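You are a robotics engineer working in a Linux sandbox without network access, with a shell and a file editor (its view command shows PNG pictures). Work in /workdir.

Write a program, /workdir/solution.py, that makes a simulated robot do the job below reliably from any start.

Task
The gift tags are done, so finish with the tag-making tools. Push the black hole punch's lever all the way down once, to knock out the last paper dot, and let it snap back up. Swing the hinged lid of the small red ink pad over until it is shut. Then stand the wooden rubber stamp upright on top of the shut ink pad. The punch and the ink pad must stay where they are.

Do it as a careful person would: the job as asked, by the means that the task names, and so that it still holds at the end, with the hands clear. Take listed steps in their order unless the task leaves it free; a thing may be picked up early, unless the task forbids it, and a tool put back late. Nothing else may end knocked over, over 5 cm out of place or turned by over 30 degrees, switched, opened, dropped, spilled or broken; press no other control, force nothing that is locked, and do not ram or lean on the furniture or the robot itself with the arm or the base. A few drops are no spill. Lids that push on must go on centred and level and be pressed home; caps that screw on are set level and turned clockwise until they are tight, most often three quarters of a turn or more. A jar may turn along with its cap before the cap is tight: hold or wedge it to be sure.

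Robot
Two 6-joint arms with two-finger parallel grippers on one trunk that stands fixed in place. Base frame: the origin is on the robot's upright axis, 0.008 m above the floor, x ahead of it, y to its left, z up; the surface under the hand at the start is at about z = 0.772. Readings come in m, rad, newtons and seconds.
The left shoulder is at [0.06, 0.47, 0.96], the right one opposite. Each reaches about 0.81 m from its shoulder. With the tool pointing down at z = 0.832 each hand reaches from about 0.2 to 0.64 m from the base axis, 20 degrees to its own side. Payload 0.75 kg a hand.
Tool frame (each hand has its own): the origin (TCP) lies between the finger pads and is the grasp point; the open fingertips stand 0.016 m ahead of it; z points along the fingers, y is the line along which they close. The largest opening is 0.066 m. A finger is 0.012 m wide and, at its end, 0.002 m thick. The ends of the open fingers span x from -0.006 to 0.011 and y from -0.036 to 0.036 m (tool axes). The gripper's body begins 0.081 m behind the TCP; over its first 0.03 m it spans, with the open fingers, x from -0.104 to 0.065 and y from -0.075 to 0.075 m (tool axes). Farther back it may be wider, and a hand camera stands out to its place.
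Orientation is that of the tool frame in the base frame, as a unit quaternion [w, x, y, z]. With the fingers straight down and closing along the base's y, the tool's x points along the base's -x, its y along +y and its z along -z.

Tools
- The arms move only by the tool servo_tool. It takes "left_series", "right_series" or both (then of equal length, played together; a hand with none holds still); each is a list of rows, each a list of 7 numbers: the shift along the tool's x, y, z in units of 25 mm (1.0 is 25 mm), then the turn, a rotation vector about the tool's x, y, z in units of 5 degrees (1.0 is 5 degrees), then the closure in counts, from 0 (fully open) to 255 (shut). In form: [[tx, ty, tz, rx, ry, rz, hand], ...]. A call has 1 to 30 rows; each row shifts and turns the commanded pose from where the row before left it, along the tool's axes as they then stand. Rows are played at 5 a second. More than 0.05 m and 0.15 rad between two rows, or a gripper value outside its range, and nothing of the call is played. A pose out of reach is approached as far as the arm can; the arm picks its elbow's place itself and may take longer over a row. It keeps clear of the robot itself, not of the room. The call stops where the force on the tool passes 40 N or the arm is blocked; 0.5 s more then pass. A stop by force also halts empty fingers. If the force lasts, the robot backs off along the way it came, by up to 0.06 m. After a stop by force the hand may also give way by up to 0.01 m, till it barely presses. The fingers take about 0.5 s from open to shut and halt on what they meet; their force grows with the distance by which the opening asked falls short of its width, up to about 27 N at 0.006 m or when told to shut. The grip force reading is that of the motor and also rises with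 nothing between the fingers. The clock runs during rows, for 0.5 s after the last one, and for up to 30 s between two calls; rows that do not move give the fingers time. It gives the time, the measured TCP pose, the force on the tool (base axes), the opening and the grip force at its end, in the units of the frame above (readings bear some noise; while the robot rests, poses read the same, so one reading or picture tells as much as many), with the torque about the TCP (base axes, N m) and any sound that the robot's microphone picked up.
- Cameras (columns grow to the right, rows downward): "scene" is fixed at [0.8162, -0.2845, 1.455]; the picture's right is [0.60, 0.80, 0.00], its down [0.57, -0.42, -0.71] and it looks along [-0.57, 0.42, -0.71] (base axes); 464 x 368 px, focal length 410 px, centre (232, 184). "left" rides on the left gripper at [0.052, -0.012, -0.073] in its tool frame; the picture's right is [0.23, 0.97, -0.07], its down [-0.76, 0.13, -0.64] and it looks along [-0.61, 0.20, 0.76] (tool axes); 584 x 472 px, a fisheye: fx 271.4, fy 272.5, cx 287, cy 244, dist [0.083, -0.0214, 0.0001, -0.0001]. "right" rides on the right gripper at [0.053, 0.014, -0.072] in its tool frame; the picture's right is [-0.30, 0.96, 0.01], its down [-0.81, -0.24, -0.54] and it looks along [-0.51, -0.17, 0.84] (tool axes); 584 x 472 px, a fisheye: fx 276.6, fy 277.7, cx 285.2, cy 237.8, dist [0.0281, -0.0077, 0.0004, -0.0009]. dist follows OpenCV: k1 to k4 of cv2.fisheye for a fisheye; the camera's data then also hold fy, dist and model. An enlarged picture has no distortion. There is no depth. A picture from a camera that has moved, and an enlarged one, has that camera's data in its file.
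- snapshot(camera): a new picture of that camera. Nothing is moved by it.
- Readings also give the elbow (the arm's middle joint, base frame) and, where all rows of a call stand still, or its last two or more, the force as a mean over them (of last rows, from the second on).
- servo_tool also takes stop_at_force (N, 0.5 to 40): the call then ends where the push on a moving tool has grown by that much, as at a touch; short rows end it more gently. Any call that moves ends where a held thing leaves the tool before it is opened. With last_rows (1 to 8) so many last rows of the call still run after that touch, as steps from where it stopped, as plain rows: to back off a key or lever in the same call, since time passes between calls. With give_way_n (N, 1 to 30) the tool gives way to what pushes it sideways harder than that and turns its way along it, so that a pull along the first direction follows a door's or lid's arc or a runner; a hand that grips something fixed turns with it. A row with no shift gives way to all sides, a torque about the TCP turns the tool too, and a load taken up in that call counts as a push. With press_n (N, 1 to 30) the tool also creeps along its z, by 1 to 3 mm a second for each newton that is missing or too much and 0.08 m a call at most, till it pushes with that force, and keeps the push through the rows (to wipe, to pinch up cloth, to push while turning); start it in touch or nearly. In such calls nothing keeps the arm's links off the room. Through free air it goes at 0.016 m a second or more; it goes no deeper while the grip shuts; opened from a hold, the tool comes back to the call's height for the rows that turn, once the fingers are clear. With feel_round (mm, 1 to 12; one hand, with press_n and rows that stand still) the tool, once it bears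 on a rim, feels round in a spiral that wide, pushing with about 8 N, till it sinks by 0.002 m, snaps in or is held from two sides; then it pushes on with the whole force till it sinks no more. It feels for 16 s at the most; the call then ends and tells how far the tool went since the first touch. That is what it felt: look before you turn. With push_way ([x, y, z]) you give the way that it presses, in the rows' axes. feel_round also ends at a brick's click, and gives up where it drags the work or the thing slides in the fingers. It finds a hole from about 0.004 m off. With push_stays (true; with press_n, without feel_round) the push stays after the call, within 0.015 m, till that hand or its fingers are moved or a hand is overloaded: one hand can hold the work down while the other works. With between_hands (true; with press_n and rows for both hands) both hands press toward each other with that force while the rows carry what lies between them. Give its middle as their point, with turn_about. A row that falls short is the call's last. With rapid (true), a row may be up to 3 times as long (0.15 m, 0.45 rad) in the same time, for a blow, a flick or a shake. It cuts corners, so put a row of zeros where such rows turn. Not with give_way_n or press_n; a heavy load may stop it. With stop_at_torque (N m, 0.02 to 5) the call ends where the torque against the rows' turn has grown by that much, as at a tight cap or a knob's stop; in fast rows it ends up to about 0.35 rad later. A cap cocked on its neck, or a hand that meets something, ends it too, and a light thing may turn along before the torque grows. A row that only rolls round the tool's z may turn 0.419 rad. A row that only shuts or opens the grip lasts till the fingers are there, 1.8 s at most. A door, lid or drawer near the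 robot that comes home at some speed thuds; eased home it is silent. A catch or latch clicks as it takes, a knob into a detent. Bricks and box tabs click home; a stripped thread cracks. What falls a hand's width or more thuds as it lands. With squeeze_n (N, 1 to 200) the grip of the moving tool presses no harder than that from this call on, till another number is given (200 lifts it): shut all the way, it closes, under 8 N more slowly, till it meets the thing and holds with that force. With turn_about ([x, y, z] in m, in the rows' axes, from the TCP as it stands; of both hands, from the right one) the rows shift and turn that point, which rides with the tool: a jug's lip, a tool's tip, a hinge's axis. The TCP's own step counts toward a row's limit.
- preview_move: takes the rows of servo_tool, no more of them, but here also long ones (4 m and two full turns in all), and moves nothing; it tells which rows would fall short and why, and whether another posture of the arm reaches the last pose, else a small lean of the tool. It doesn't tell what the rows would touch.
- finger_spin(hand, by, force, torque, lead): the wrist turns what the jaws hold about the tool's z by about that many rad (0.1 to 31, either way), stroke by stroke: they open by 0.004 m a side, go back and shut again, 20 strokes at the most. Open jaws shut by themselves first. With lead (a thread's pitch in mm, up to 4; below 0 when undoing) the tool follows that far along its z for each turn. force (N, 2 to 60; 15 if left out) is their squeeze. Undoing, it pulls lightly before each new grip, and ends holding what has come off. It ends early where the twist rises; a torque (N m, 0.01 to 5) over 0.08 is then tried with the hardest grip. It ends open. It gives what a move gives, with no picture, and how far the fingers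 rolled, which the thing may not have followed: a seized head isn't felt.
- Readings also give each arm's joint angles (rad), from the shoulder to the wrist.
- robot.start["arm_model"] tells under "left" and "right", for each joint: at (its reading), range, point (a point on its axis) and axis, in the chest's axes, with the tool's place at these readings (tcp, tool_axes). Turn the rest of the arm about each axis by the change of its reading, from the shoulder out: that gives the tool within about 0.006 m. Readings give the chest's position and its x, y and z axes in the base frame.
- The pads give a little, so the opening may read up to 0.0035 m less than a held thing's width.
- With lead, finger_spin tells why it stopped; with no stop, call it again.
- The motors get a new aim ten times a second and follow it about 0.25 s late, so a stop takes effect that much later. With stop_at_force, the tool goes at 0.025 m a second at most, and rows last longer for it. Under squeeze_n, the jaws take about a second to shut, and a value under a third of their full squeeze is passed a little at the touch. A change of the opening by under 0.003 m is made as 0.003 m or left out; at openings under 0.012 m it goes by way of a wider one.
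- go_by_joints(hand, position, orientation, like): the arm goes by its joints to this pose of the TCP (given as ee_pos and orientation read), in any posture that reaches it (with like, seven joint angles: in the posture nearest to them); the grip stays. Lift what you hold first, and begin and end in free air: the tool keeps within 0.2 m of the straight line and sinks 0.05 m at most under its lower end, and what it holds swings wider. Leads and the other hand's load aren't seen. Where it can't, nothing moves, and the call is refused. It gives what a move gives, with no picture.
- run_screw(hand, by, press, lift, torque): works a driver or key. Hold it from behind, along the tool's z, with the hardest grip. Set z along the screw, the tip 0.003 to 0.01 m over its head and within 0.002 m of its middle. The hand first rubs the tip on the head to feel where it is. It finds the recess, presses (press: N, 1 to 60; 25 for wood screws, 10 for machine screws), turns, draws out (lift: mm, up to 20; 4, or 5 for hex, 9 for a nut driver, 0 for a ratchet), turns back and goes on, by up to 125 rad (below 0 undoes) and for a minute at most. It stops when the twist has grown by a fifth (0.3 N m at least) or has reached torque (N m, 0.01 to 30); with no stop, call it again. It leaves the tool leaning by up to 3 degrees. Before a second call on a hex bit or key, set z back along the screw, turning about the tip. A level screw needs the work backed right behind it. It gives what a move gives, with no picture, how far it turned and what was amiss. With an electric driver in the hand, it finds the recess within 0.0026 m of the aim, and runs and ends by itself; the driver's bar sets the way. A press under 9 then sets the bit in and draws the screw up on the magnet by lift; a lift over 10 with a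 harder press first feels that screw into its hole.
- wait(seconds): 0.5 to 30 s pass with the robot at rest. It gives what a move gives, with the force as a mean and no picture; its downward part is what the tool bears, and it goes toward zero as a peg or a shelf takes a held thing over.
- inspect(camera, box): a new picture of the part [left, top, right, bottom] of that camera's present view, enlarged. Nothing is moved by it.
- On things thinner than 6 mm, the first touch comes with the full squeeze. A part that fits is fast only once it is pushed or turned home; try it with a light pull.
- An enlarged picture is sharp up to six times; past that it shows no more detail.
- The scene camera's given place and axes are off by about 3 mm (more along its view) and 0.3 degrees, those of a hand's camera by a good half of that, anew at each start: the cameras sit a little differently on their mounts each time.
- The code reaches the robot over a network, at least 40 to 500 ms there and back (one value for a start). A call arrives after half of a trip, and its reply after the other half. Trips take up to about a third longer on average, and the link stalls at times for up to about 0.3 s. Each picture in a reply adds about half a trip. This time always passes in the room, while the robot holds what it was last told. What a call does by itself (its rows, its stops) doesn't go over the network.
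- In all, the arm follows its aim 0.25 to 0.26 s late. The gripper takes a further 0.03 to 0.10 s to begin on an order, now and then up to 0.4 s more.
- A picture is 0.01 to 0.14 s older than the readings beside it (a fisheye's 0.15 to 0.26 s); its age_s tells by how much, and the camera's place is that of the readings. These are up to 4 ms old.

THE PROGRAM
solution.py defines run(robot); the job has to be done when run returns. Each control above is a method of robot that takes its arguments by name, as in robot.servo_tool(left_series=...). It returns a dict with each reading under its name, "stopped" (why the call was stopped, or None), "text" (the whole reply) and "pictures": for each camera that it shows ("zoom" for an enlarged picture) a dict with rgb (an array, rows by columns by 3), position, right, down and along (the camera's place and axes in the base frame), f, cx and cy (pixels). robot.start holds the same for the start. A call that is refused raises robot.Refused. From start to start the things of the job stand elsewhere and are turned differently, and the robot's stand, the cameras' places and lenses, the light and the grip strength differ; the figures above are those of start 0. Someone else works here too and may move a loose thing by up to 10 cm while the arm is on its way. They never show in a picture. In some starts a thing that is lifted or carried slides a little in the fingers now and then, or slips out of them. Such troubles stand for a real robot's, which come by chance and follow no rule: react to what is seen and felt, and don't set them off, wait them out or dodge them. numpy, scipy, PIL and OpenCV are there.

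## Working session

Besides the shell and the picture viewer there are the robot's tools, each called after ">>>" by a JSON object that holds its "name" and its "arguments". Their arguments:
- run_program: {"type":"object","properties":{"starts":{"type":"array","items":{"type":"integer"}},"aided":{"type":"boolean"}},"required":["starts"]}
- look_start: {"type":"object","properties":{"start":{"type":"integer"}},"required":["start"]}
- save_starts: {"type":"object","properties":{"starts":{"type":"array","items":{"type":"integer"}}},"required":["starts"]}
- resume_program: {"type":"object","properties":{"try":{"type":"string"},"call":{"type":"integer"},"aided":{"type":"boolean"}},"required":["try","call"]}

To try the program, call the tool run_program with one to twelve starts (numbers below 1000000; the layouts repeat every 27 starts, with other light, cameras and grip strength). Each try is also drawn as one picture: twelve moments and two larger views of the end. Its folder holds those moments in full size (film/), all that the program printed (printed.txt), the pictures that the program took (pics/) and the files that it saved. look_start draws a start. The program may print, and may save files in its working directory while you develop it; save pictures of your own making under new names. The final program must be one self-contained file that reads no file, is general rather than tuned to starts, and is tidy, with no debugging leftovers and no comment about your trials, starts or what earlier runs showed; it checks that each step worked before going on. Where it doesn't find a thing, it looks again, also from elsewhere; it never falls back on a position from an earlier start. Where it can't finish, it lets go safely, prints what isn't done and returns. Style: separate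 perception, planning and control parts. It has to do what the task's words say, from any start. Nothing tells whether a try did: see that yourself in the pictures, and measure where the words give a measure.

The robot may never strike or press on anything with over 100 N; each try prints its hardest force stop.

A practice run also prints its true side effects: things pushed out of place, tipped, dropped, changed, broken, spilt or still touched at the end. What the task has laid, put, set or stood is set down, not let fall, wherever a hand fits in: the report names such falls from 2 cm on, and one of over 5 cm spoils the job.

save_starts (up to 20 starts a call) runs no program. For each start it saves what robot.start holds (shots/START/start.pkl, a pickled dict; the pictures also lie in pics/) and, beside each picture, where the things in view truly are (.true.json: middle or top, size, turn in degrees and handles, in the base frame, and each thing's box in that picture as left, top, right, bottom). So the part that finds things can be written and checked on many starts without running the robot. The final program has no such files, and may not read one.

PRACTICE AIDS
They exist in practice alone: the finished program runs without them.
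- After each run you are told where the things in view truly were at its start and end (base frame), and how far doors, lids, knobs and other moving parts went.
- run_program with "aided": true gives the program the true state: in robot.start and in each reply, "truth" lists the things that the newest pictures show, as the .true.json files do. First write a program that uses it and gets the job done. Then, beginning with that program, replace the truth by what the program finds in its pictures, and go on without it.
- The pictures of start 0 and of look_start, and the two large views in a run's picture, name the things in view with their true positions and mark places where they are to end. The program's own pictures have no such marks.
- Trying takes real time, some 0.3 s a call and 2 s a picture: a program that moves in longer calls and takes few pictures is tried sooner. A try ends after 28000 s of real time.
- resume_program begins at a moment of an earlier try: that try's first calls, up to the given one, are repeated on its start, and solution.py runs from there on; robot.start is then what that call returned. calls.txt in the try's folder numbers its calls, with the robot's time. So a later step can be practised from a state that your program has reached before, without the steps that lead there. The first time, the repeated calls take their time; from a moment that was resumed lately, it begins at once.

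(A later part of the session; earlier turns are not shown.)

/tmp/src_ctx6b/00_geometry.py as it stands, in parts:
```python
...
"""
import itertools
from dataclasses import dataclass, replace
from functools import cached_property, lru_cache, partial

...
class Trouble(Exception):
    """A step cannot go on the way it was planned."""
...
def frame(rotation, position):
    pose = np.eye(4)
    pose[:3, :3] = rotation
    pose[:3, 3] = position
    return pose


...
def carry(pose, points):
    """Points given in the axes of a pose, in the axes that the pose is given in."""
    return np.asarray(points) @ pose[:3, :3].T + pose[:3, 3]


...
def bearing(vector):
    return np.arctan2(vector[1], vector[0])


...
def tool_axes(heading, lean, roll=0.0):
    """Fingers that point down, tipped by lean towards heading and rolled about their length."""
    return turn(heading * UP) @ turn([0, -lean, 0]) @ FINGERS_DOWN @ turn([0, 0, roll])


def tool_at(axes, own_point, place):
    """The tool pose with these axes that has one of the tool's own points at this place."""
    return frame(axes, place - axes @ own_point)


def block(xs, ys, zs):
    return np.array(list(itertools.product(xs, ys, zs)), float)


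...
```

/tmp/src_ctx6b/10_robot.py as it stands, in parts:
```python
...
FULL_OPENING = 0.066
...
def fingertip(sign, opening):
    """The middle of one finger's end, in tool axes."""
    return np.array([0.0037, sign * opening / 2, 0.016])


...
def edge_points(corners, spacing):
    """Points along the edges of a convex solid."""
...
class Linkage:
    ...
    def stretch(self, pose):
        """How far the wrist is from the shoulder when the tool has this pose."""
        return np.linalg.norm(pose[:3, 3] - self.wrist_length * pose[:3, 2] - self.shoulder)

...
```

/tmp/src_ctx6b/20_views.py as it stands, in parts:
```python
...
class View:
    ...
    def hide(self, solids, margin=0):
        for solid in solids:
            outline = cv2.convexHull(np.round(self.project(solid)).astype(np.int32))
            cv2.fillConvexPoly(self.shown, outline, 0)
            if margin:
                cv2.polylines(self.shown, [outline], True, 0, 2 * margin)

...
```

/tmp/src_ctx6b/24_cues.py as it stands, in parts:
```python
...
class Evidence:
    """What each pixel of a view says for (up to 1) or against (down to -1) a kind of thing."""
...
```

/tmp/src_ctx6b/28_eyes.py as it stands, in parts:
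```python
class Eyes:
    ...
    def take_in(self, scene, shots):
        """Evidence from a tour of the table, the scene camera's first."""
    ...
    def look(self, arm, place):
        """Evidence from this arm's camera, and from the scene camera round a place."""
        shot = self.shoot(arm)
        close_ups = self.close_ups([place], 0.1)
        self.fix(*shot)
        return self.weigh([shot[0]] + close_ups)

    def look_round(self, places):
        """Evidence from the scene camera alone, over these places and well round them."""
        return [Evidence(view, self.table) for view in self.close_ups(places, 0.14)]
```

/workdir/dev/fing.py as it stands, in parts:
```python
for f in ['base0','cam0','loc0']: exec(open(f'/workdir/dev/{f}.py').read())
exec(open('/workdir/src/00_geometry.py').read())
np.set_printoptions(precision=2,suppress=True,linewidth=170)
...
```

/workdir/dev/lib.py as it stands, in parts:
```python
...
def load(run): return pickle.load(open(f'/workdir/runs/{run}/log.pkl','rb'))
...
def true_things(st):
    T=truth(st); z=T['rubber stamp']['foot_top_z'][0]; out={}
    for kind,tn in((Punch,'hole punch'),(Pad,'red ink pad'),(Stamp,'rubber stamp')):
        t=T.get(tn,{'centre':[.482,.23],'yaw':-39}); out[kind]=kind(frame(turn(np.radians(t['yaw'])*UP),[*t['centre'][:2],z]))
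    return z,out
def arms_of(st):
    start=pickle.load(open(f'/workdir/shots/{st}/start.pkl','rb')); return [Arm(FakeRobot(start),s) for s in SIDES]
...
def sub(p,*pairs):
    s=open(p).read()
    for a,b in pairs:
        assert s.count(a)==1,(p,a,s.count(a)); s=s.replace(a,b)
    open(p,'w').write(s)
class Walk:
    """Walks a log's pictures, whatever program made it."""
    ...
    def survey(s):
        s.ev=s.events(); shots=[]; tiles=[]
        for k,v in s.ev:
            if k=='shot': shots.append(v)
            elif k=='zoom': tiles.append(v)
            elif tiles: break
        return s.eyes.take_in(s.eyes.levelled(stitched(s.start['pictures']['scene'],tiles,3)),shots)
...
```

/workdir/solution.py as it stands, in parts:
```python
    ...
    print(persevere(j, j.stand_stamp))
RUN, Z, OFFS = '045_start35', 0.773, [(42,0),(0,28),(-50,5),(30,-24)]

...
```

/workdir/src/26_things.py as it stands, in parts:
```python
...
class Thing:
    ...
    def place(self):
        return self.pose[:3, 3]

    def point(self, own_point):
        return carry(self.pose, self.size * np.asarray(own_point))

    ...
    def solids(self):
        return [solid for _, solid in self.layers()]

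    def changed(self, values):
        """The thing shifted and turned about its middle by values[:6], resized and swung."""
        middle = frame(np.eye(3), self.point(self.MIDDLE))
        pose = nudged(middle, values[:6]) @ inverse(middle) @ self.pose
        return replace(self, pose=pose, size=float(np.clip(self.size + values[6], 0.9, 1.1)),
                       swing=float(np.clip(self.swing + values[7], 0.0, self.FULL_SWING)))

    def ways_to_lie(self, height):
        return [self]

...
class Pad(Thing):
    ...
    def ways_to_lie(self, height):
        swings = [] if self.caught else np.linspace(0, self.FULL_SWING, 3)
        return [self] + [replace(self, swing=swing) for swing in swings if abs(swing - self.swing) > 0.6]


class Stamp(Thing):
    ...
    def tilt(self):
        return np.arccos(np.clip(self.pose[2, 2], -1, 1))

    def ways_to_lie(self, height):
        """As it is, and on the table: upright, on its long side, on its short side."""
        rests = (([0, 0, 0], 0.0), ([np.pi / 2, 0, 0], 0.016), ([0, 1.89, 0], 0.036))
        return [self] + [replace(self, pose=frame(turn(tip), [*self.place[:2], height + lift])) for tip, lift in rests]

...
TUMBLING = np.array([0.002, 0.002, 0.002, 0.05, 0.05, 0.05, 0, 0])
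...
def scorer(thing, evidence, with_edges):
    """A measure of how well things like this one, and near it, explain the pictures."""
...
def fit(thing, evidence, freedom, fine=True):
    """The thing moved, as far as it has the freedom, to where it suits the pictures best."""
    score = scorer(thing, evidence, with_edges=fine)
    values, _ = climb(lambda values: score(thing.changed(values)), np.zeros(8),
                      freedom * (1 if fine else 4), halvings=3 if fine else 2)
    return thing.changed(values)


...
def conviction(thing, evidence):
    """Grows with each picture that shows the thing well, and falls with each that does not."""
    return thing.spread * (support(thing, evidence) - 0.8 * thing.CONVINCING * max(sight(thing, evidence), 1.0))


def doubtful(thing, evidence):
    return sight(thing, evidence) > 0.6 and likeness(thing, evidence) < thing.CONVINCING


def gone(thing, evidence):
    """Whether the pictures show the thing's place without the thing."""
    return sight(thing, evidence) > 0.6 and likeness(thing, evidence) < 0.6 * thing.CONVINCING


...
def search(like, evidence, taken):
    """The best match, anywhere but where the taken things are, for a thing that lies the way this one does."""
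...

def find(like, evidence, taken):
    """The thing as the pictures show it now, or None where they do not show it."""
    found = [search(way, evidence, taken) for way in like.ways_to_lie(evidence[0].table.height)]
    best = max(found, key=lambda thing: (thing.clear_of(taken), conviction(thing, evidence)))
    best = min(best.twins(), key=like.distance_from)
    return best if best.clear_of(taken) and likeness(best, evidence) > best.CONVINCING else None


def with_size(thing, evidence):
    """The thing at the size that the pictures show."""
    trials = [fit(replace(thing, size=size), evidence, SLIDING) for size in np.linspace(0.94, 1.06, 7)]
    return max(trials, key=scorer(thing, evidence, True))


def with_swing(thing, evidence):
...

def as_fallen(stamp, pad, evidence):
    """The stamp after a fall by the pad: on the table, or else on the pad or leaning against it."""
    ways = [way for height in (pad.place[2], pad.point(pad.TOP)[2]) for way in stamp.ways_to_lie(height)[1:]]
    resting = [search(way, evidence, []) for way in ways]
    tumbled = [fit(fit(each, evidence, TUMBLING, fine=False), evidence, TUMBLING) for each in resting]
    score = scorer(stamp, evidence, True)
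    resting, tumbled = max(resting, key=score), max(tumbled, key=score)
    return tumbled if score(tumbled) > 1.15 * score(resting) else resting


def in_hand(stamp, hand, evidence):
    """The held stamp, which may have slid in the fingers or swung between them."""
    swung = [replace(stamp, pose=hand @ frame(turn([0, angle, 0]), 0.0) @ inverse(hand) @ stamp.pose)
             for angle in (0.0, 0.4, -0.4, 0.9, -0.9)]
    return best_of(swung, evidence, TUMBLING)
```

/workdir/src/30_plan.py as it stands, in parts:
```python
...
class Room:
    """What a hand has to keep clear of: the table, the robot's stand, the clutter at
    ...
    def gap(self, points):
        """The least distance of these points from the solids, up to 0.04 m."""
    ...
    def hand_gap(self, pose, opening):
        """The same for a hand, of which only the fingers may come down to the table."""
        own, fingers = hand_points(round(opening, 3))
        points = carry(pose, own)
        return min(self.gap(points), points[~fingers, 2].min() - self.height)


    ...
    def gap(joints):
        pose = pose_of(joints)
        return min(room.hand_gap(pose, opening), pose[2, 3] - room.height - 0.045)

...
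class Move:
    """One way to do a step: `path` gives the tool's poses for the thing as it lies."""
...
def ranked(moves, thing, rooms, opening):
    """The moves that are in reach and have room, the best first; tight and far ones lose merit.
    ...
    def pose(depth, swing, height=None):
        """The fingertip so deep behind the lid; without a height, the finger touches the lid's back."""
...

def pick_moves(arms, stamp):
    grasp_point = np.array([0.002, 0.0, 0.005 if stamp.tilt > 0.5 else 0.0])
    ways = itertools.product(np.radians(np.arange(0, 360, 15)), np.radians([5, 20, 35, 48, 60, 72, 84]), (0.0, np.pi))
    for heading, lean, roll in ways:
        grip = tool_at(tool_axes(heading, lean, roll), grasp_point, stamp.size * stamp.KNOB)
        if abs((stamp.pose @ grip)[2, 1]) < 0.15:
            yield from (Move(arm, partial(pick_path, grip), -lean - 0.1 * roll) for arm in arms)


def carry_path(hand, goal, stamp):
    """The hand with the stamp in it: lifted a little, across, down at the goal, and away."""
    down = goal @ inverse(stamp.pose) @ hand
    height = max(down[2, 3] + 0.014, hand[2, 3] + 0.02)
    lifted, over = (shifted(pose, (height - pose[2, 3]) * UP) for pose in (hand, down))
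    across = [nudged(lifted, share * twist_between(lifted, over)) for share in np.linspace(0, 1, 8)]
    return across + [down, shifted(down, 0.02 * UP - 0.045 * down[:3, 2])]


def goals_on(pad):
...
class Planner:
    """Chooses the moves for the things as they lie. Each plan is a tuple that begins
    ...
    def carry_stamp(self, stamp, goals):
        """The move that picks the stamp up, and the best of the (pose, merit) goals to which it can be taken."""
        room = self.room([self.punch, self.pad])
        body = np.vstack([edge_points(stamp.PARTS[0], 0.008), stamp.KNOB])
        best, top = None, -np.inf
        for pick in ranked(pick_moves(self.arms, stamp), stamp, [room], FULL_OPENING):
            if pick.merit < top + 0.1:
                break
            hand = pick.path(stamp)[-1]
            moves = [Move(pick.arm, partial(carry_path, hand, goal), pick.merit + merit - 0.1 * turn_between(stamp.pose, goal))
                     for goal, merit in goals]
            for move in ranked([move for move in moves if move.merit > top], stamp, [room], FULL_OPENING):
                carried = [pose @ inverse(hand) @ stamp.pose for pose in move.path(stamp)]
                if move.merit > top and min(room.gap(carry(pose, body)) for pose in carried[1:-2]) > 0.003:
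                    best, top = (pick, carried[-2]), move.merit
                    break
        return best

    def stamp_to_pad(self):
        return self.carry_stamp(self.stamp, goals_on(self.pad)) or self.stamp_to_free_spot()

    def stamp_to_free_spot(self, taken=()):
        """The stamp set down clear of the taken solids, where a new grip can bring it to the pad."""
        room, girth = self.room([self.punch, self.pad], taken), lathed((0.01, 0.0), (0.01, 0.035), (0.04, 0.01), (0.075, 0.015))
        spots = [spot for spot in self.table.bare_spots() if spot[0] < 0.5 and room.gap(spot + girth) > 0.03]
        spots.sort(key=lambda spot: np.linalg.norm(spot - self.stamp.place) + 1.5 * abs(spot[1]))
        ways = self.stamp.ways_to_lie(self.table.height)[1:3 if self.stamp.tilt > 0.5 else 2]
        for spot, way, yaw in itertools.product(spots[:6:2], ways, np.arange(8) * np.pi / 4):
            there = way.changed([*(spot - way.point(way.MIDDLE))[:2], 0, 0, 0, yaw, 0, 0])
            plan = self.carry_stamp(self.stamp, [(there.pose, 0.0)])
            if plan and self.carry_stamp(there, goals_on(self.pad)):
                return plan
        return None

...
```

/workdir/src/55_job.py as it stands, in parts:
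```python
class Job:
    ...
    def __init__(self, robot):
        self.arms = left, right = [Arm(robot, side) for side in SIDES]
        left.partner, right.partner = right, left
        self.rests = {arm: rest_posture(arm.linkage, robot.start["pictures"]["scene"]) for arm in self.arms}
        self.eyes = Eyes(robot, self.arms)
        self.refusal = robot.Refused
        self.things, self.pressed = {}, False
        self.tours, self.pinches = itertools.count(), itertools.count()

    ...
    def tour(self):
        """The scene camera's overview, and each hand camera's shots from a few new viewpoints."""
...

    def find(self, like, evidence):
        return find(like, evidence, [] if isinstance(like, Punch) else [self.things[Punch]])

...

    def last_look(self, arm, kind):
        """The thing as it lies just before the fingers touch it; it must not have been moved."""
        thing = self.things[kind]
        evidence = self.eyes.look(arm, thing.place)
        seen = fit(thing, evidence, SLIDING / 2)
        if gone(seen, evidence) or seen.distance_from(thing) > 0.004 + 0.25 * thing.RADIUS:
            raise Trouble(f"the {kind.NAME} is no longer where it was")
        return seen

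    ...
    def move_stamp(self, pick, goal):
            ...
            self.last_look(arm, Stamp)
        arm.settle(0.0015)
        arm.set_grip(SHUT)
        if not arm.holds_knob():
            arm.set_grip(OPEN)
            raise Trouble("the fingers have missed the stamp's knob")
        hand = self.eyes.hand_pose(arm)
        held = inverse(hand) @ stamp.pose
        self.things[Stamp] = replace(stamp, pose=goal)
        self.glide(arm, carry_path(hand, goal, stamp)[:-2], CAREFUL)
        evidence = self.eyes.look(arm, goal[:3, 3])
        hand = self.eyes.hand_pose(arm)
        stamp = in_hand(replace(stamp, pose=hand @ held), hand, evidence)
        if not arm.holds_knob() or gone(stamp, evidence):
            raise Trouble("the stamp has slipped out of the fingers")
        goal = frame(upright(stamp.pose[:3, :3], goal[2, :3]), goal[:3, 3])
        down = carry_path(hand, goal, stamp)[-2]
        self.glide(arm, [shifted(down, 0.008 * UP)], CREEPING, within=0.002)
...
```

```bash
cd /workdir && cat src/20_views.py src/22_calib.py src/24_cues.py
```

```text
# ======================================================================================
# Perception: cameras, the table map, and where the hands truly are
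# ======================================================================================

def blur(image, sigma):
    return cv2.GaussianBlur(image, (0, 0), sigma)


def sample(image, pixels):
    """The image's values at these pixel positions; zero outside it."""
    return cv2.remap(image, pixels.astype(np.float32), None, cv2.INTER_LINEAR)


def log_grey(rgb):
    return np.log(cv2.cvtColor(rgb, cv2.COLOR_RGB2GRAY).astype(np.float32) + 20)


class View:
    """One picture with its camera. `shown` marks the pixels that the robot does not hide;
    `exposed` holds their values from before any evening out of the brightness."""

    def __init__(self, picture):
        self.rgb = np.ascontiguousarray(picture["rgb"], np.uint8)
        self.exposed = self.rgb.copy()
        self.focal = np.array([picture["f"], picture.get("fy", picture["f"])])
        self.centre = np.array([picture["cx"], picture["cy"]]) - 0.5
        self.lens = np.array(picture["dist"]) if picture.get("model") == "fisheye" else None
        axes = np.array([picture["right"], picture["down"], picture["along"]]).T
        self.pose = frame(turn(turn_vector(axes)), picture["position"])
        self.shown = np.ones(self.rgb.shape[:2], np.uint8)
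        if self.lens is not None:
            self.shown[np.linalg.norm(self.pixels() - self.centre, axis=-1) > self.shown.shape[1] / 2] = 0

    def bent(self, angle):
        """The fisheye's picture radius, in focal lengths, of a ray at this angle from its axis."""
        square = np.minimum(angle, 1.5) ** 2
        k1, k2, k3, k4 = self.lens
        return angle * (1 + square * (k1 + square * (k2 + square * (k3 + square * k4))))

    def project(self, points, pose=None):
        pose = self.pose if pose is None else pose
        seen = (points - pose[:3, 3]) @ pose[:3, :3]
        if self.lens is None:
            gain = 1 / np.maximum(seen[..., 2], 0.02)
        else:
            radius = np.hypot(seen[..., 0], seen[..., 1]) + 1e-12
            gain = self.bent(np.arctan2(radius, seen[..., 2])) / radius
        return self.centre + self.focal * seen[..., :2] * gain[..., None]

    def pixels(self):
        return np.moveaxis(np.indices(self.shown.shape)[::-1], 0, -1)

    def on_plane(self, pixels, height):
        """Where the rays of these pixels meet a level plane; far away if they do not."""
        flat = (pixels - self.centre) / self.focal
        ahead = np.ones(flat.shape[:-1])
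        if self.lens is not None:
            angles = np.linspace(0, 1.5, 200)
            radius = np.linalg.norm(flat, axis=-1) + 1e-9
            ahead = radius / np.tan(np.interp(radius, self.bent(angles), angles))
        rays = np.concatenate([flat, ahead[..., None]], axis=-1) @ self.pose[:3, :3].T
        return self.pose[:3, 3] + rays * ((height - self.pose[2, 3]) / np.minimum(rays[..., 2:], -1e-3))

    def hide(self, solids, margin=0):
        for solid in solids:
            outline = cv2.convexHull(np.round(self.project(solid)).astype(np.int32))
            cv2.fillConvexPoly(self.shown, outline, 0)
            if margin:
                cv2.polylines(self.shown, [outline], True, 0, 2 * margin)

    def flattened(self, cells):
        """The picture laid onto a grid of points, and which of them it shows."""
        pixels = self.project(cells)
        return sample(self.rgb, pixels), sample(self.shown * np.uint8(255), pixels) == 255


def stitched(picture, tiles, zoom):
    """One enlarged view of a pinhole picture's whole field, from enlarged parts of it."""
    lens = {key: zoom * picture[key] for key in ("f", "fy", "cx", "cy") if key in picture}
    whole = View({**picture, **lens, "rgb": cv2.resize(View(picture).rgb, None, fx=zoom, fy=zoom)})
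    points = carry(whole.pose, np.dstack([(whole.pixels() - whole.centre) / whole.focal, whole.shown]))
    parts = [tile.flattened(points) for tile in tiles]
    exposures = np.array([np.median((image[seen] + 1.0) / (whole.rgb[seen] + 1.0)) for image, seen in parts])
    whole.shown[:] = 0
    for (image, seen), exposure in zip(parts, exposures / exposures.min()):
        whole.rgb[seen], whole.exposed[seen], whole.shown[seen] = image[seen] / exposure, image[seen], 1
    return whole


def grain(rgb, valid):
    """A picture's fine pattern, at even contrast."""
    weight = valid.astype(np.float32)
    grey = log_grey(rgb) * weight
    fine, coarse = (blur(grey, sigma) / (blur(weight, sigma) + 1e-6) for sigma in (1, 3))
    band = (fine - coarse) * weight
    return band / np.sqrt(blur(band * band, 4) + 0.015 ** 2)


def agreement(first, second, sigma):
    """Near 1 where two patterns are locally alike, near 0 where they differ or are blank."""
    return 2 * blur(first * second, sigma) / (blur(first ** 2 + second ** 2, sigma) + 0.2)


def match_patches(first, valid, second, half, reach, stride, least):
    """Rows of (row, column) in the first pattern and (row, column) of its like in the second."""
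    usable = cv2.erode(valid.astype(np.uint8), np.ones((2 * half - 3,) * 2, np.uint8))
    padded = cv2.copyMakeBorder(second, reach, reach, reach, reach, cv2.BORDER_CONSTANT, value=0)
    matches = []
    for i in range(half, first.shape[0] - half, stride):
        for j in range(half, first.shape[1] - half, stride):
            patch = first[i - half:i + half + 1, j - half:j + half + 1]
            if not usable[i, j] or patch.std() < 0.4:
                continue
            window = padded[i - half:i + half + 1 + 2 * reach, j - half:j + half + 1 + 2 * reach]
            likeness = cv2.matchTemplate(window, patch, cv2.TM_CCOEFF_NORMED)
            _, peak, _, (b, a) = cv2.minMaxLoc(likeness)
            if peak > least and 0 < a < 2 * reach and 0 < b < 2 * reach:
                before = np.array([likeness[a - 1, b], likeness[a, b - 1]])
                after = np.array([likeness[a + 1, b], likeness[a, b + 1]])
                between = 0.5 * (before - after) / (before + after - 2 * peak - 1e-6)
                matches.append([i, j, *(between + [i + a - reach, j + b - reach])])
    return np.array(matches).reshape(-1, 4)


class TableMap:
    """The table top seen from above, in 1 mm cells. Its axes are the base's as the
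    scene camera has them, and all places of things and hands are given in them."""

    CORNER, CELL, SHAPE = np.array([0.20, -0.48]), 0.001, (560, 940)

    def __init__(self, height, scene_view):
        self.height = height
        self.cells = self.places(np.moveaxis(np.indices(self.SHAPE), 0, -1))
        self.grain, self.known = self.pattern(scene_view)
        self.votes, self.summed, self.extent = np.zeros((3,) + self.SHAPE, np.float32)

    def places(self, indices):
        flat = self.CORNER + self.CELL * indices
        return np.concatenate([flat, np.full(flat.shape[:-1] + (1,), self.height)], axis=-1)

    def pattern(self, view):
        """The grain that a picture shows on the table, and where it shows any."""
        image, seen = view.flattened(self.cells)
        if view.lens is not None:
            away = self.cells - view.pose[:3, 3]
            seen &= np.einsum("ijk,ijk->ij", away, away) < 0.8 * (view.pose[2, 3] - self.height)
        return grain(image, seen), seen

    def merge(self, views):
        """Keep the grain on which pictures from different places agree: the bare table's."""
        layers = [self.pattern(view)[0] for view in views]
        for first, second in itertools.combinations(layers, 2):
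            votes = np.maximum(agreement(first, second, 4) - 0.55, 0)
            self.votes += votes
            self.summed += votes * (first + second) / 2
        self.known = cv2.morphologyEx((self.votes > 0).astype(np.uint8), cv2.MORPH_OPEN, np.ones((7, 7))) > 0
        self.grain = self.summed / (self.votes + 1e-6) * self.known
        wide = cv2.morphologyEx(self.known.astype(np.uint8), cv2.MORPH_OPEN, np.ones((31, 31)), borderValue=0)
        if wide.any():
            cv2.fillConvexPoly(self.extent, cv2.convexHull(cv2.findNonZero(wide)), 1)

    def bare_spots(self):
        """Places with bare table all round them."""
        roomy = cv2.blur(self.known.astype(np.float32), (81, 81), borderType=cv2.BORDER_CONSTANT) > 0.93
        return self.cells[::30, ::30][roomy[::30, ::30]]

    def cover(self, view):
        """For each pixel: -1 where it shows bare table, 1 where something hides the table;
        and whether it has the table behind it at all."""
        pattern, seen = self.pattern(view)
        foreign = np.clip((0.38 - agreement(pattern, self.grain, 2.5)) / 0.15, -1, 1)
        busy = cv2.morphologyEx(blur(pattern ** 2, 2.5), cv2.MORPH_OPEN, np.ones((11, 11)))
        foreign = np.where(self.known, foreign, np.clip((0.4 - busy) / 0.2, 0.1, 1)) * seen
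        indices = (view.on_plane(view.pixels(), self.height)[..., :2] - self.CORNER) / self.CELL
        both = sample(np.dstack([foreign, self.extent]).astype(np.float32), np.clip(indices[..., ::-1], -9, 9999))
        return both[..., 0], both[..., 1] > 0.5

    def locate(self, view):
        """Correct a hand view's pose by the table's grain. Gives the matched pixels and
        places, or None, with the pose as it was, where too little of the table is seen."""
        guess = view.pose
        for rough in (True, False, False):
            pattern, seen = self.pattern(view)
            seen &= self.known
            if rough:
                matches = 2 * match_patches(cv2.pyrDown(pattern), seen[::2, ::2], cv2.pyrDown(self.grain),
                                            half=10, reach=26, stride=8, least=0.42)
            else:
                matches = match_patches(pattern, seen, self.grain, half=12, reach=5, stride=13, least=0.55)
            if len(matches) >= 12:
                _, agreeing = cv2.findHomography(matches[:, :2], matches[:, 2:], cv2.RANSAC, 3.0 if rough else 1.2)
                matches = matches[agreeing.ravel() > 0]
            if len(matches) < (12 if rough else 25):
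                if rough:
                    continue
                view.pose = guess
                return None
            pixels, places = view.project(self.places(matches[:, :2])), self.places(matches[:, 2:])
            view.pose = resect(view, pixels, places)[0]
        return pixels, places


def resect(view, pixels, places):
    """The camera pose that best shows these places at these pixels, and what is left over."""
    fit = least_squares(lambda twist: (view.project(places, nudged(view.pose, twist)) - pixels).ravel(),
                        np.zeros(6), loss="soft_l1", f_scale=0.5, x_scale=0.01)
    return nudged(view.pose, fit.x), fit.fun


def finger_outline():
    """Short steps along the outline that the open fingers' ends show to their own camera."""
    corners = np.array([[0.0135, 0.0468, -0.010], [0.0088, 0.0338, 0.016], [0.0088, 0.033, 0.016],
                        [-0.0013, 0.033, 0.016], [-0.014, 0.0365, -0.020]])
    shares = np.linspace(0.08, 0.92, 16)[:, None, None] + np.array([0.0, 0.01])[:, None]
    steps = []
    for sign, first in itertools.product((1, -1), (0, 2, 3)):
        start, end = (corners[first:first + 2] * [1, sign, 1])[::sign]
        steps.append(start + (end - start) * shares)
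    return np.concatenate(steps)


def true_mount(views, mount):
    """A hand camera's pose on its tool, corrected by where its pictures show the fingertips."""
    steps = finger_outline()
    along = np.diff(views[0].project(steps, mount), axis=1)[:, 0]
    inward = along[:, ::-1] * [1, -1] / np.linalg.norm(along, axis=1, keepdims=True)
    greys = [blur(log_grey(view.rgb), 0.6) for view in views]

    def sharpness(shifts):
        pixels = views[0].project(steps[None, :, 0] - shifts[:, None], mount)
        total = 0
        for grey in greys:
            outside, edge, inside = (sample(grey, pixels + depth * inward) for depth in (-1.3, 1.3, 5))
            total += np.tanh(np.abs(outside - edge) / 0.3) - 0.3 * np.tanh(np.abs(edge - inside) / 0.3)
        return total.mean(axis=1)

    shifts = block(*[np.linspace(-0.006, 0.006, 21)] * 3)
    best, _ = climb(lambda shift: sharpness(shift[None])[0], shifts[np.argmax(sharpness(shifts))], [0.0003] * 3, 2)
    return shifted(mount, best)


def level_scene_camera(scene, height, sightings):
    """The small turn of the scene camera about the table's middle that makes the table
    flat and level for all hand views. Sightings are (view, pixels, places)."""
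    middle = frame(np.eye(3), [0.45, 0.0, height])

    def correction(tilt):
        return middle @ frame(turn([*tilt, 0.0]), 0.0) @ inverse(middle)

    def misfit(values):
        change = correction(values[:2])
        eye = carry(change, scene.pose[:3, 3])
        parts = [values[:2] / 0.005]
        for (view, pixels, places), twist in zip(sightings, values[2:].reshape(-1, 6)):
            rays = carry(change, places) - eye
            on_table = eye + rays * ((height - eye[2]) / rays[:, 2:])
            parts.append((view.project(on_table, nudged(view.pose, twist)) - pixels).ravel() / 0.3)
        return np.concatenate(parts)

    fit = least_squares(misfit, np.zeros(2 + 6 * len(sightings)), loss="soft_l1", x_scale=0.01, max_nfev=15)
    return correction(fit.x[:2])


class Calibration:
    """A running estimate of how the hands' true poses differ from the read ones.

    Both arms share the map's shift, turn and scale against the base. Each has its own
    joint offsets, joint bending, a slow drift, and what is left of its camera's mount error.
    """

    MIDDLE = np.array([0.45, 0.0, 0.78])
    SHARED = [0.005] * 3 + [0.002, 0.002, 0.006] + [0.02]
    OFFSETS = [0.01, 0.01, 0.01, 0.03, 0.03, 0.05]
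    BENDING = [0.001, 0.001, 0.002, 0.008, 0.008, 0.001]
    DRIFT = [0.0003] * 3 + [0.001] * 3
    MOUNT = [0.0004] * 3 + [0.003] * 3
    NOISE = [0.0003] * 3 + [0.0015] * 3

    def __init__(self, eye):
        self.eye = eye
        spread = np.array(self.SHARED + 2 * (self.OFFSETS + self.BENDING + self.DRIFT + self.MOUNT))
        self.state, self.covariance = np.zeros(len(spread)), np.diag(spread ** 2)

    @property
    def scale(self):
        """How much too large the map is."""
        return 1 + self.state[6]

    @staticmethod
    def first_column(linkage):
        return 7 if linkage.sign > 0 else 31

    def effects(self, linkage, joints):
        """The read tool pose, and how each unknown moves the true one away from it."""
        pose, jacobian = linkage.pose_and_jacobian(joints)
        effect = np.zeros((6, len(self.state)))
        effect[:, :6] = np.eye(6)
        effect[:3, 3:6] = np.cross(np.eye(3), pose[:3, 3] - self.MIDDLE).T
        effect[:3, 6] = pose[:3, 3] - self.eye
        first = self.first_column(linkage)
        effect[:, first:first + 18] = np.hstack([jacobian, jacobian * linkage.gravity(joints), np.eye(6)])
        return pose, effect

    def true_pose(self, linkage, joints):
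        pose, effect = self.effects(linkage, joints)
        return nudged(pose, effect @ self.state)

    def joints_for(self, linkage, pose, near):
        """The joint readings, close to the given ones, at which the tool truly has this pose."""
        for _ in range(4):
            jacobian = linkage.pose_and_jacobian(near)[1]
            error = twist_between(self.true_pose(linkage, near), pose)
            near = near + jacobian.T @ np.linalg.solve(jacobian @ jacobian.T + 1e-5 * np.eye(6), error)
        if np.abs(error).max() > 0.002 or near[2] < linkage.LEAST_BEND:
            raise Trouble("a pose on the way is out of the arm's reach")
        return near

    def learn(self, linkage, joints, seen_pose):
        """Take in a tool pose that the hand's camera has measured, unless it is far-fetched."""
        pose, effect = self.effects(linkage, joints)
        drift = self.first_column(linkage) + 12 + np.arange(6)
        effect[:, drift + 6] = np.kron(np.eye(2), pose[:3, :3])
        self.covariance[drift, drift] += np.square(self.DRIFT)
        surprise = twist_between(pose, seen_pose) - effect @ self.state
        weight = np.linalg.inv(effect @ self.covariance @ effect.T + np.diag(np.square(self.NOISE)))
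        if surprise @ weight @ surprise > 400:
            return False
        gain = self.covariance @ effect.T @ weight
        self.state = self.state + gain @ surprise
        self.covariance = self.covariance - gain @ effect @ self.covariance
        return True


# ======================================================================================
# Perception: the things
# ======================================================================================

class Evidence:
    """What each pixel of a view says for (up to 1) or against (down to -1) a kind of thing."""

    def __init__(self, view, table):
        self.view, self.table = view, table
        cover, over_table = table.cover(view)
        self.telling = view.shown * over_table
        self.cover = self.graded(cover)

    def graded(self, values):
        return (np.clip(values, -1, 1) * self.telling).astype(np.float32)

    @cached_property
    def colour(self):
        """Red over green, red over blue, and brightness, as logarithms against the table's."""
        logs = np.log(blur(self.view.rgb.astype(np.float32), 0.6) + 12)
        green, tints = logs[..., 1], logs[..., :1] - logs[..., 1:]
        bare = self.cover < -0.5
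        if bare.sum() < 500:
            bare[:] = True
        table = np.column_stack([green[bare], tints[bare]])[::5]
        shades = np.array([np.median(part, axis=0) for part in np.array_split(table[table[:, 0].argsort()], 10)])[4:]
        return [tints[..., i] - np.interp(green, shades[:, 0], shades[:, i + 1]) for i in (0, 1)] + [green - shades[0, 0]]

    @cached_property
    def red(self):
        over_green, over_blue, _ = self.colour
        return self.graded((np.minimum(over_green, over_blue + 0.1) - 0.42) / 0.1)

    @cached_property
    def wood(self):
        over_green, over_blue, brightness = self.colour
        least = np.interp(self.view.exposed[..., 0], [60, 170, 245], [0.30, 0.22, 0.07])
        least += 0.3 * np.clip(0.1 - brightness, 0, 0.6)
        warm = np.clip(np.minimum((over_blue / least - 1) / 0.3, (0.55 - over_green) / 0.1), -1, 1)
        glaring = np.where(self.view.exposed.min(axis=2) > 200, 0.5 * self.cover, -1)
        return self.graded(np.maximum(warm, glaring))

    @cached_property
    def black(self):
        over_green, over_blue, brightness = self.colour
        return self.graded(np.minimum.reduce([self.cover, (0.75 - brightness) / 0.2, (0.4 - over_green) / 0.1,
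                                              (0.65 - over_blue) / 0.1]))

    @cached_property
    def edges(self):
        """The squares and product of the picture's slopes, against those round about."""
        logs = blur(np.log(self.view.rgb.astype(np.float32) + 20), 0.8)
        across, down = (cv2.Sobel(logs, cv2.CV_32F, *order, scale=0.125) for order in ((1, 0), (0, 1)))
        tensor = np.dstack([(a * b).mean(axis=2) for a, b in ((across, across), (across, down), (down, down))])
        usual = blur(tensor[..., 0] + tensor[..., 2], 4) + 0.012 ** 2
        return tensor * (self.view.shown / usual)[..., None]

    def judge(self, layers, with_edges=False):
        """Paint (cue, solid) layers into the view, one over the other. Gives the cues' sum
        over them, their area, the part of it that is shown, and how well they lie on edges."""
        outlines = [cv2.convexHull(self.view.project(solid).astype(np.float32))[:, 0] for _, solid in layers]
        corners = np.vstack(outlines)
        size = np.array(self.view.shown.shape[::-1])
        low = np.clip(corners.min(axis=0) - 3, 0, size).astype(int)
        high = np.clip(corners.max(axis=0) + 4, 0, size).astype(int)
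        if np.any(high <= low) or np.ptp(corners) > 4000:
            return 0.0, 1.0, 0.0, 0.0
        window = np.s_[low[1]:high[1], low[0]:high[0]]
        cues = sorted({cue for cue, _ in layers})
        painted = np.zeros((high - low)[::-1], np.uint8)
        for (cue, _), outline in zip(layers, outlines):
            cv2.fillConvexPoly(painted, np.round((outline - low) * 16).astype(np.int32), 1 + cues.index(cue), shift=4)
        total = sum(float(getattr(self, cue)[window][painted == 1 + i].sum()) for i, cue in enumerate(cues))
        area = max(cv2.countNonZero(painted), 1, *map(cv2.contourArea, outlines))
        shown = cv2.countNonZero(painted * self.telling[window])
        return total, area, shown, self.outline_support(outlines, painted, low) if with_edges else 0.0

    def outline_support(self, outlines, painted, low):
        starts = np.vstack(outlines)
        sides = np.vstack([np.roll(outline, -1, axis=0) for outline in outlines]) - starts
        lengths = np.linalg.norm(sides, axis=1) + 1e-6
        ends = np.cumsum(lengths)
        stations = (np.arange(400) + 0.5) * ends[-1] / 400
        side = np.searchsorted(ends, stations)
        along = (sides / lengths[:, None])[side]
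        pixels = (starts[side] + along * (stations - ends[side] + lengths[side])[:, None])[None]
        borders = cv2.morphologyEx(painted, cv2.MORPH_GRADIENT, np.ones((3, 3), np.uint8))
        outer = sample(borders, pixels - low)[0] > 0
        xx, xy, yy = sample(self.edges, pixels)[0].T
        lengthwise = np.abs(xx * along[:, 0] ** 2 + 2 * xy * along[:, 0] * along[:, 1] + yy * along[:, 1] ** 2)
        support = np.clip(np.sqrt(np.abs(xx + yy - lengthwise)) - 1.5 * np.sqrt(lengthwise), -0.2, 2.5)
        return float(support[outer].sum() / max(outer.sum(), 1))
```

```bash
cd /workdir && export OMP_NUM_THREADS=1 OPENBLAS_NUM_THREADS=1 && cat > dev/an33.py <<'E'
import sys; sys.path.insert(0,'/workdir/dev')
from lib import *
L=load('046_start35')
S=[l[1] for l in L if l[0]=='note' and l[1][0]=='done' and l[1][1]=='survey']
for s in S:
    print({k:((p[:3,3]*1000).round(),round(np.degrees(bearing(p[:3,0]))),round(sz,2),round(sw,2)) for k,(p,sz,sw) in s[2].items()})
w=Walk('046_start35'); w.survey()
th={k:k(*S[2][2][k.NAME]) for k in (Punch,Pad,Stamp)}
print(th[Stamp].pose, th[Stamp].point(Stamp.KNOB))
P=Planner(w.job.arms,th,w.eyes.table)
room=P.room([P.punch,P.pad])
t=time.time()
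picks=list(ranked(pick_moves(P.arms,P.stamp),P.stamp,[room],FULL_OPENING)); print(len(picks),time.time()-t)
for p in picks[:10]: print(p.arm.side,round(p.merit,2),p.path(P.stamp)[-1][:3,2])
allp=list(pick_moves(P.arms,P.stamp)); print(len(allp))
g=sorted([(round(min(room.hand_gap(q,FULL_OPENING) for q in p.path(P.stamp))*1000,1),round(min(room.hand_gap(q,0.045) for q in p.path(P.stamp))*1000,1),round(p.arm.linkage.stretch(p.path(P.stamp)[-1]),3),p.arm.side,p.path(P.stamp)[-1][:3,2].round(2).tolist()) for p in allp])[::-1]
for x in g[:14]: print(x)
pickle.dump((S[2][2],),open('/tmp/fallen.pkl','wb'))
E
python dev/an33.py
```

```text
{'ink pad': (array([457.,  14., 773.]), -42, 1.0, 3.08), 'hole punch': (array([491., 153., 768.]), -108, 0.96, 0.0), 'rubber stamp': (array([ 473., -151.,  768.]), 18, 1.0, 0.0)}
{'ink pad': (array([453.,  15., 773.]), -43, 1.0, 3.14), 'hole punch': (array([488., 152., 768.]), -109, 0.98, 0.0), 'rubber stamp': (array([492., -12., 768.]), -52, 1.0, 0.0)}
{'ink pad': (array([442.,  15., 773.]), -43, 1.0, 3.14), 'hole punch': (array([489., 151., 768.]), -107, 0.98, 0.0), 'rubber stamp': (array([504.,  46., 784.]), -56, 1.0, 0.0)}
{'ink pad': (array([481., 143., 773.]), 76, 1.0, 2.99), 'hole punch': (array([488., 151., 768.]), -110, 0.98, 0.0), 'rubber stamp': (array([505.,  46., 784.]), 124, 1.0, 0.0)}
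{'ink pad': (array([442.,  10., 773.]), 137, 1.0, 3.14), 'hole punch': (array([489., 152., 768.]), -107, 0.98, 0.0), 'rubber stamp': (array([504.,  46., 784.]), 124, 1.0, 0.0)}
{'ink pad': (array([443.,  10., 773.]), 137, 1.0, 3.14), 'hole punch': (array([488., 149., 768.]), -108, 0.98, 0.0), 'rubber stamp': (array([504.,  46., 785.]), 124, 1.0, 0.0)}
[[ 0.56  0.    0.83  0.5 ]
 [-0.83 -0.    0.56  0.05]
 [ 0.   -1.    0.    0.78]
 [ 0.    0.    0.    1.  ]] [0.56 0.08 0.78]
0 0.01018834114074707
56
(np.float64(2.3), np.float64(9.7), np.float64(0.803), 'right', [-0.26, -0.17, -0.95])
(np.float64(2.3), np.float64(9.7), np.float64(0.653), 'left', [-0.26, -0.17, -0.95])
(np.float64(2.2), np.float64(8.7), np.float64(0.762), 'right', [-0.09, -0.06, -0.99])
(np.float64(2.2), np.float64(8.7), np.float64(0.638), 'left', [-0.09, -0.06, -0.99])
(np.float64(0.7), np.float64(8.9), np.float64(0.766), 'right', [-0.09, -0.06, -0.99])
(np.float64(0.7), np.float64(8.9), np.float64(0.639), 'left', [-0.09, -0.06, -0.99])
(np.float64(-5.6), np.float64(-5.6), np.float64(0.807), 'right', [-0.26, -0.17, -0.95])
(np.float64(-5.6), np.float64(-5.6), np.float64(0.654), 'left', [-0.26, -0.17, -0.95])
(np.float64(-8.7), np.float64(-8.7), np.float64(0.841), 'right', [-0.42, -0.28, -0.87])
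(np.float64(-8.7), np.float64(-8.7), np.float64(0.669), 'left', [-0.42, -0.28, -0.87])
(np.float64(-28.5), np.float64(-28.5), np.float64(0.844), 'right', [-0.42, -0.28, -0.87])
(np.float64(-28.5), np.float64(-28.5), np.float64(0.671), 'left', [-0.42, -0.28, -0.87])
(np.float64(-44.5), np.float64(-44.5), np.float64(0.875), 'right', [-0.56, -0.37, -0.74])
(np.float64(-44.5), np.float64(-44.5), np.float64(0.686), 'left', [-0.56, -0.37, -0.74])
```

```bash
cd /workdir && cp -r src /tmp/src_ctx7a && export OMP_NUM_THREADS=1 OPENBLAS_NUM_THREADS=1 && cat > dev/an34.py <<'E'
import sys; sys.path.insert(0,'/workdir/dev')
from lib import *
import os
if not os.path.exists('/tmp/spots.pkl'):
    w=Walk('045_start35'); w.survey(); pickle.dump(w.eyes.table.bare_spots(),open('/tmp/spots.pkl','wb'))
class Tab:
    def __init__(s,z): s.height=z
    def bare_spots(s): return block(np.arange(0.35,0.56,0.03),np.arange(-0.3,0.31,0.03),[s.height])
res={}
for st in range(int(sys.argv[1]),27,2):
    rng=np.random.default_rng(st)
    z,th=true_things(st); arms=arms_of(st); th[Pad]=replace(th[Pad],swing=np.pi); s0=th[Stamp]; out=[]
    n=0
    while n<6:
        share=rng.uniform(0,1); c=s0.place*(1-share)+th[Pad].place*share+np.r_[rng.normal(0,0.035,2),0]
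        k=1 if n<5 else 2
        way=s0.ways_to_lie(z)[1+k]; s=way.changed([*(c-way.point(way.MIDDLE))[:2],0,0,0,rng.uniform(0,6.28),0,0])
        if Room(z,th[Pad].solids()+th[Punch].solids()).gap(np.vstack([edge_points(x,0.005) for x in s.solids()]))<0.002: continue
        n+=1; t=time.time(); P=Planner(arms,{**th,Stamp:s},Tab(z)); plan=P.stamp_to_pad()
        r='-' if not plan else 'D' if np.linalg.norm(plan[1][:2,3]-th[Pad].place[:2])<0.01 else 'u' if plan[1][2,2]>0.9 else 'l'
        res[r]=res.get(r,0)+1; out.append(r+('%d(%d,%d)'%(k,*(s.point(s.KNOB)[:2]*100)) if r=='-' else '')+('' if time.time()-t<5 else ':%ds'%(time.time()-t)))
    print(st,*out,end=' | ',flush=True)
print(res)
E
python dev/an34.py 0 > /tmp/a0.txt & sleep 20; python dev/an34.py 1 > /tmp/a1.txt; wait; cat /tmp/a0.txt /tmp/a1.txt; python -c "
import pickle;s=pickle.load(open('/tmp/spots.pkl','rb'));print(len(s),s.min(0),s.max(0))"
```

```text
0 -1(58,-7) D -1(49,-2) -1(59,-4) -1(56,3) -2(47,0) | 2 D D D D D D | 4 D D D D D D | 6 D D D D D D | 8 D -1(54,-11) -1(53,-12) D -1(49,-5) D | 10 D D D l D D | 12 D D D D D -2(32,-6) | 14 D -1(59,0) -1(51,-13) D -1(50,-4) -2(51,-4) | 16 -1(51,2) D D D -1(49,-1) D | 18 D D D D D -2(49,-2) | 20 D D -1(51,-4) D D D | 22 D D D D D D | 24 D D D D D D | 26 D -1(55,-9) D D D -2(51,2) | {'-': 19, 'D': 64, 'l': 1}
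1 D D D D -1(49,-10) -2(32,-8) | 3 D D -1(55,1) D D D | 5 D -1(53,-16) D D D D | 7 -1(51,-13) D D D D -2(48,-14) | 9 D D D D D D | 11 D D -1(46,-3) D D -2(44,-7) | 13 D D D D D D | 15 D -1(52,-3) D D D -2(56,-19) | 17 D D D D D -2(40,-7) | 19 D D D D D D | 21 D D D D D D | 23 -1(51,-4) -1(53,1) -1(63,-13) D D -2(59,-3) | 25 D D D D D D | {'D': 63, '-': 15}
178 [ 0.29      -0.39       0.7684707] [0.65      0.42      0.7684707]
```

```bash
cd /workdir && export OMP_NUM_THREADS=1 OPENBLAS_NUM_THREADS=1 && python - <<'E'
import sys; sys.path.insert(0,'dev')
from lib import sub
s=open('src/30_plan.py').read()
a=s.index('def pick_moves'); b=s.index('def carry_path')
s=s[:a]+'''def pick_moves(arms, stamp):
    """Grips across the knob and, where the stamp has fallen over, also across an end of its block."""
    grasp_point = np.array([0.002, 0.0, 0.005 * stamp.lies])
    leans = np.radians([5, 20, 35, 48, 60, 72, 84] + [96, 108, 120] * stamp.lies)
    tips, floor = [fingertip(sign, FULL_OPENING) for sign in (1, -1)], np.vstack(stamp.solids())[:, 2].min()
    for heading, roll in itertools.product(np.radians(np.arange(0, 360, 15)), (0.0, np.pi)):
        ways = [(tool_axes(heading, lean, roll), stamp.KNOB, -lean) for lean in leans]
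        if stamp.lies:
            end = np.array([np.copysign(0.024, -np.cos(heading)), -0.005 * np.sin(heading), 0.01])
            ways.append((tool_axes(heading, np.pi / 2, roll + np.pi / 2), end, -2.0))
        for axes, place, merit in ways:
            grip = tool_at(axes, grasp_point, stamp.size * place)
            slant = abs((stamp.pose @ grip)[2, 1])
            if slant < 0.35 and carry(stamp.pose @ grip, tips)[:, 2].min() > floor + 0.003:
                yield from (Move(arm, partial(pick_path, grip), merit - 0.1 * roll - 3 * slant) for arm in arms)


'''+s[b:]
open('src/30_plan.py','w').write(s)
sub('src/30_plan.py',("ranked(pick_moves(self.arms, stamp), stamp, [room], FULL_OPENING)","ranked(pick_moves(self.arms, stamp), stamp, [self.room([self.punch, self.pad, stamp])], FULL_OPENING)"),
 ("[1:3 if self.stamp.tilt > 0.5 else 2]","[1:4 if self.stamp.lies else 2]"))
sub('src/26_things.py',('''        return np.arccos(np.clip(self.pose[2, 2], -1, 1))
''','''        return np.arccos(np.clip(self.pose[2, 2], -1, 1))

    @property
    def lies(self):
        return bool(self.tilt > 0.6)
'''))
E
python dev/an34.py 0 > /tmp/a0.txt & python dev/an34.py 1 > /tmp/a1.txt; wait; cat /tmp/a0.txt /tmp/a1.txt
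```

```text
0 l D l l l l | 2 D D D D D D | 4 D D D D D D | 6 D D D D D D | 8 D l D D l D | 10 D D D l D D | 12 D D D D D l | 14 D l D D l l | 16 l D D D l D | 18 D D D D D l | 20 D D l D D D | 22 D D D D D D | 24 D D D D D D | 26 D l D D D l | {'l': 18, 'D': 66}
1 D D D D -1(49,-10) l | 3 D D l D D D | 5 D D D D D D | 7 D D D D D D | 9 D D D D D D | 11 D D l D D l | 13 D D D D D D | 15 D l D D D l | 17 D D D D D D | 19 D D D D D D | 21 D D D D D D | 23 l l l D D l | 25 D D D D D D | {'D': 67, '-': 1, 'l': 10}
```

```bash
cd /workdir && export OMP_NUM_THREADS=1 OPENBLAS_NUM_THREADS=1 && python - <<'E'
import sys; sys.path.insert(0,'dev')
from lib import sub
sub('src/00_geometry.py',("import itertools\n","import itertools\nfrom copy import copy\n"))
sub('src/24_cues.py',('''    def graded(self, values):''','''    def without(self, thing):
        """The same evidence, less the pixels that a thing which is already found may fill."""
        view = copy(self.view)
        view.shown = view.shown.copy()
        view.hide(thing.solids())
        return Evidence(view, self.table)

    def graded(self, values):'''))
s=open('src/26_things.py').read()
a=s.index('def as_fallen'); b=s.index('def in_hand')
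s=s[:a]+'''def find_fallen(stamp, evidence, taken):
    """The same for a stamp that may have been dropped, and so may lie on the pad or lean against it."""
    heights = evidence[0].table.height + np.array([0.0, Pad.TOP[2]])
    resting = [search(way, evidence, taken) for height in heights for way in stamp.ways_to_lie(height)[1:]]
    leaning = [fit(fit(each, evidence, TUMBLING, fine=False), evidence, TUMBLING) for each in resting]
    resting, leaning = (max(found, key=lambda each: conviction(each, evidence)) for found in (resting, leaning))
    score = scorer(resting, evidence, True)
    return most_convincing([leaning if score(leaning) > 1.15 * score(resting) else resting], stamp, evidence, taken)


'''+s[b:]
open('src/26_things.py','w').write(s)
sub('src/26_things.py',('''def find(like, evidence, taken):
    """The thing as the pictures show it now, or None where they do not show it."""
    found = [search(way, evidence, taken) for way in like.ways_to_lie(evidence[0].table.height)]
    best = max(''','''def most_convincing(found, like, evidence, taken):
    best = max('''),
('''best.CONVINCING else None

''','''best.CONVINCING else None


def find(like, evidence, taken):
    """The thing as the pictures show it now, or None where they do not show it."""
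    found = [search(way, evidence, taken) for way in like.ways_to_lie(evidence[0].table.height)]
    return most_convincing(found, like, evidence, taken)

FALLEN'''))
s=open('src/26_things.py').read()
a=s.index('def find_fallen'); b=s.index('def in_hand'); f=s[a:b]
s=(s[:a]+s[b:]).replace('FALLEN','\n'+f[:-1]); open('src/26_things.py','w').write(s)
s=open('src/55_job.py').read()
a=s.index('    def find(self'); b=s.index('    def last_look')
s=s[:a]+'''    def find(self, like, evidence, finder=find):
        return finder(like, evidence, [] if isinstance(like, Punch) else [self.things[Punch]])

    def survey(self):
        """Look the whole table over and find all three things."""
        evidence = self.eyes.take_in(*self.tour())
        for kind, measured in ((Punch, with_size), (Stamp, None), (Pad, with_swing)):
            like = self.things.get(kind) or kind(frame(np.eye(3), [0.45, 0.0, self.eyes.table.height]))
            thing = self.find(like, evidence, find_fallen if kind is Stamp and self.lifted else find)
            if thing is None or gone(thing, evidence[:1]):
                raise Trouble(f"the {kind.NAME} is nowhere to be seen")
            self.things[kind] = measured(thing, evidence) if measured else thing
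            evidence = [each.without(self.things[kind]) for each in evidence]

    def look_again(self, arm, kind):
        """Measure one thing from close by, and see whether the others are where they were."""
        close = self.eyes.look(arm, self.things[kind].place)
        wide = close[:1] + self.eyes.look_round([thing.place for thing in self.things.values()])
        for each, thing in self.things.items():
            if each is kind or doubtful(thing, wide):
                found = (self.find(thing, close) if each is kind else None) or self.find(thing, wide)
                if found and np.linalg.norm(found.place - thing.place) < 0.13:
                    self.things[each] = found
                elif each is kind or gone(thing, wide):
                    raise Trouble(f"the {each.NAME} is no longer where it was")
            wide = [picture.without(self.things[each]) for picture in wide]

'''+s[b:]
open('src/55_job.py','w').write(s)
sub('src/55_job.py',("self.things, self.pressed = {}, False","self.things, self.pressed, self.lifted = {}, False, False"),
 ("        self.things[Stamp] = replace(stamp, pose=goal)\n        self.glide","        self.things[Stamp], self.lifted = replace(stamp, pose=goal), True\n        self.glide"))
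E
ls runs | tr '\n' ' ' | cut -c1-3000; du -sh runs; ls dev
```

```text
003_start0 003_start12 003_start15 003_start6 004_start0 004_start12 004_start5 005_start13 005_start22 005_start9 006_start1 006_start12 006_start15 006_start2 006_start24 006_start28 006_start3 006_start8 007_start0 007_start9 008_start0 008_start21 009_start0 010_start0 011_start11 011_start24 011_start7 012_start0 012_start1 012_start2 013_start10 013_start3 013_start4 013_start5 013_start6 013_start7 013_start8 013_start9 014_start7 015_start13 015_start14 015_start15 015_start16 015_start18 015_start19 015_start21 015_start22 015_start26 015_start3 016_start13 016_start18 016_start19 016_start20 016_start21 016_start53 016_start80 017_start80 018_start80 019_start80 020_start80 021_start11 021_start12 021_start14 021_start16 021_start17 021_start20 022_start20 022_start22 022_start23 022_start26 022_start3 022_start8 023_start15 023_start23 023_start24 023_start25 023_start26 023_start41 023_start45 023_start49 024_start24 024_start26 024_start41 025_start41 026_start41 027_start15 027_start17 027_start24 027_start3 027_start41 028_start41 029_start17 029_start24 029_start30 029_start36 029_start41 029_start47 030_start107 030_start26 030_start31 030_start40 031_start1001 031_start20502 031_start333333 031_start470004 031_start765432 031_start98765 032_start1001 033_start1001 034_start1001 034_start17 034_start24 034_start3 034_start41 034_start8 035_start3 036_start3 037_start1001 038_start3 039_start1001 040_start1001 040_start17 040_start3 040_start8 041_start1028 041_start134 041_start51 041_start5555 041_start67 041_start77777 042_start134 043_start0 043_start11 043_start22 043_start6 044_start22 045_start134 045_start22 045_start35 046_start35 
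6.4G	runs
again.py
an1.py
an10.py
an11.py
an12.py
an13.py
an14.py
an15.py
an16.py
an17.py
an18.py
an19.py
an2.py
an20.py
an21.py
an22.py
an23.py
an24.py
an25.py
an26.py
an27.py
an28.py
an29.py
an3.py
an30.py
an31.py
an32.py
an33.py
an34.py
an4.py
an5.py
an6.py
an7.py
an8.py
an9.py
base0.py
bite.py
cam0.py
dbg.py
ev.py
fing.py
grab.py
lib.py
lidan.py
loc.pkl
loc0.py
mk.sh
notes.py
padmove.py
pics.py
piece.py
piecev.py
rec.py
rp.py
rs.py
shape.py
steps.py
sw
tl.py
views.pkl
x_catch.py
x_deep.py
x_drop.py
x_fault.py
x_phys.py
x_pinch.py
x_pinch2.py
x_pinch3.py
x_stick.py
x_survey.py
```

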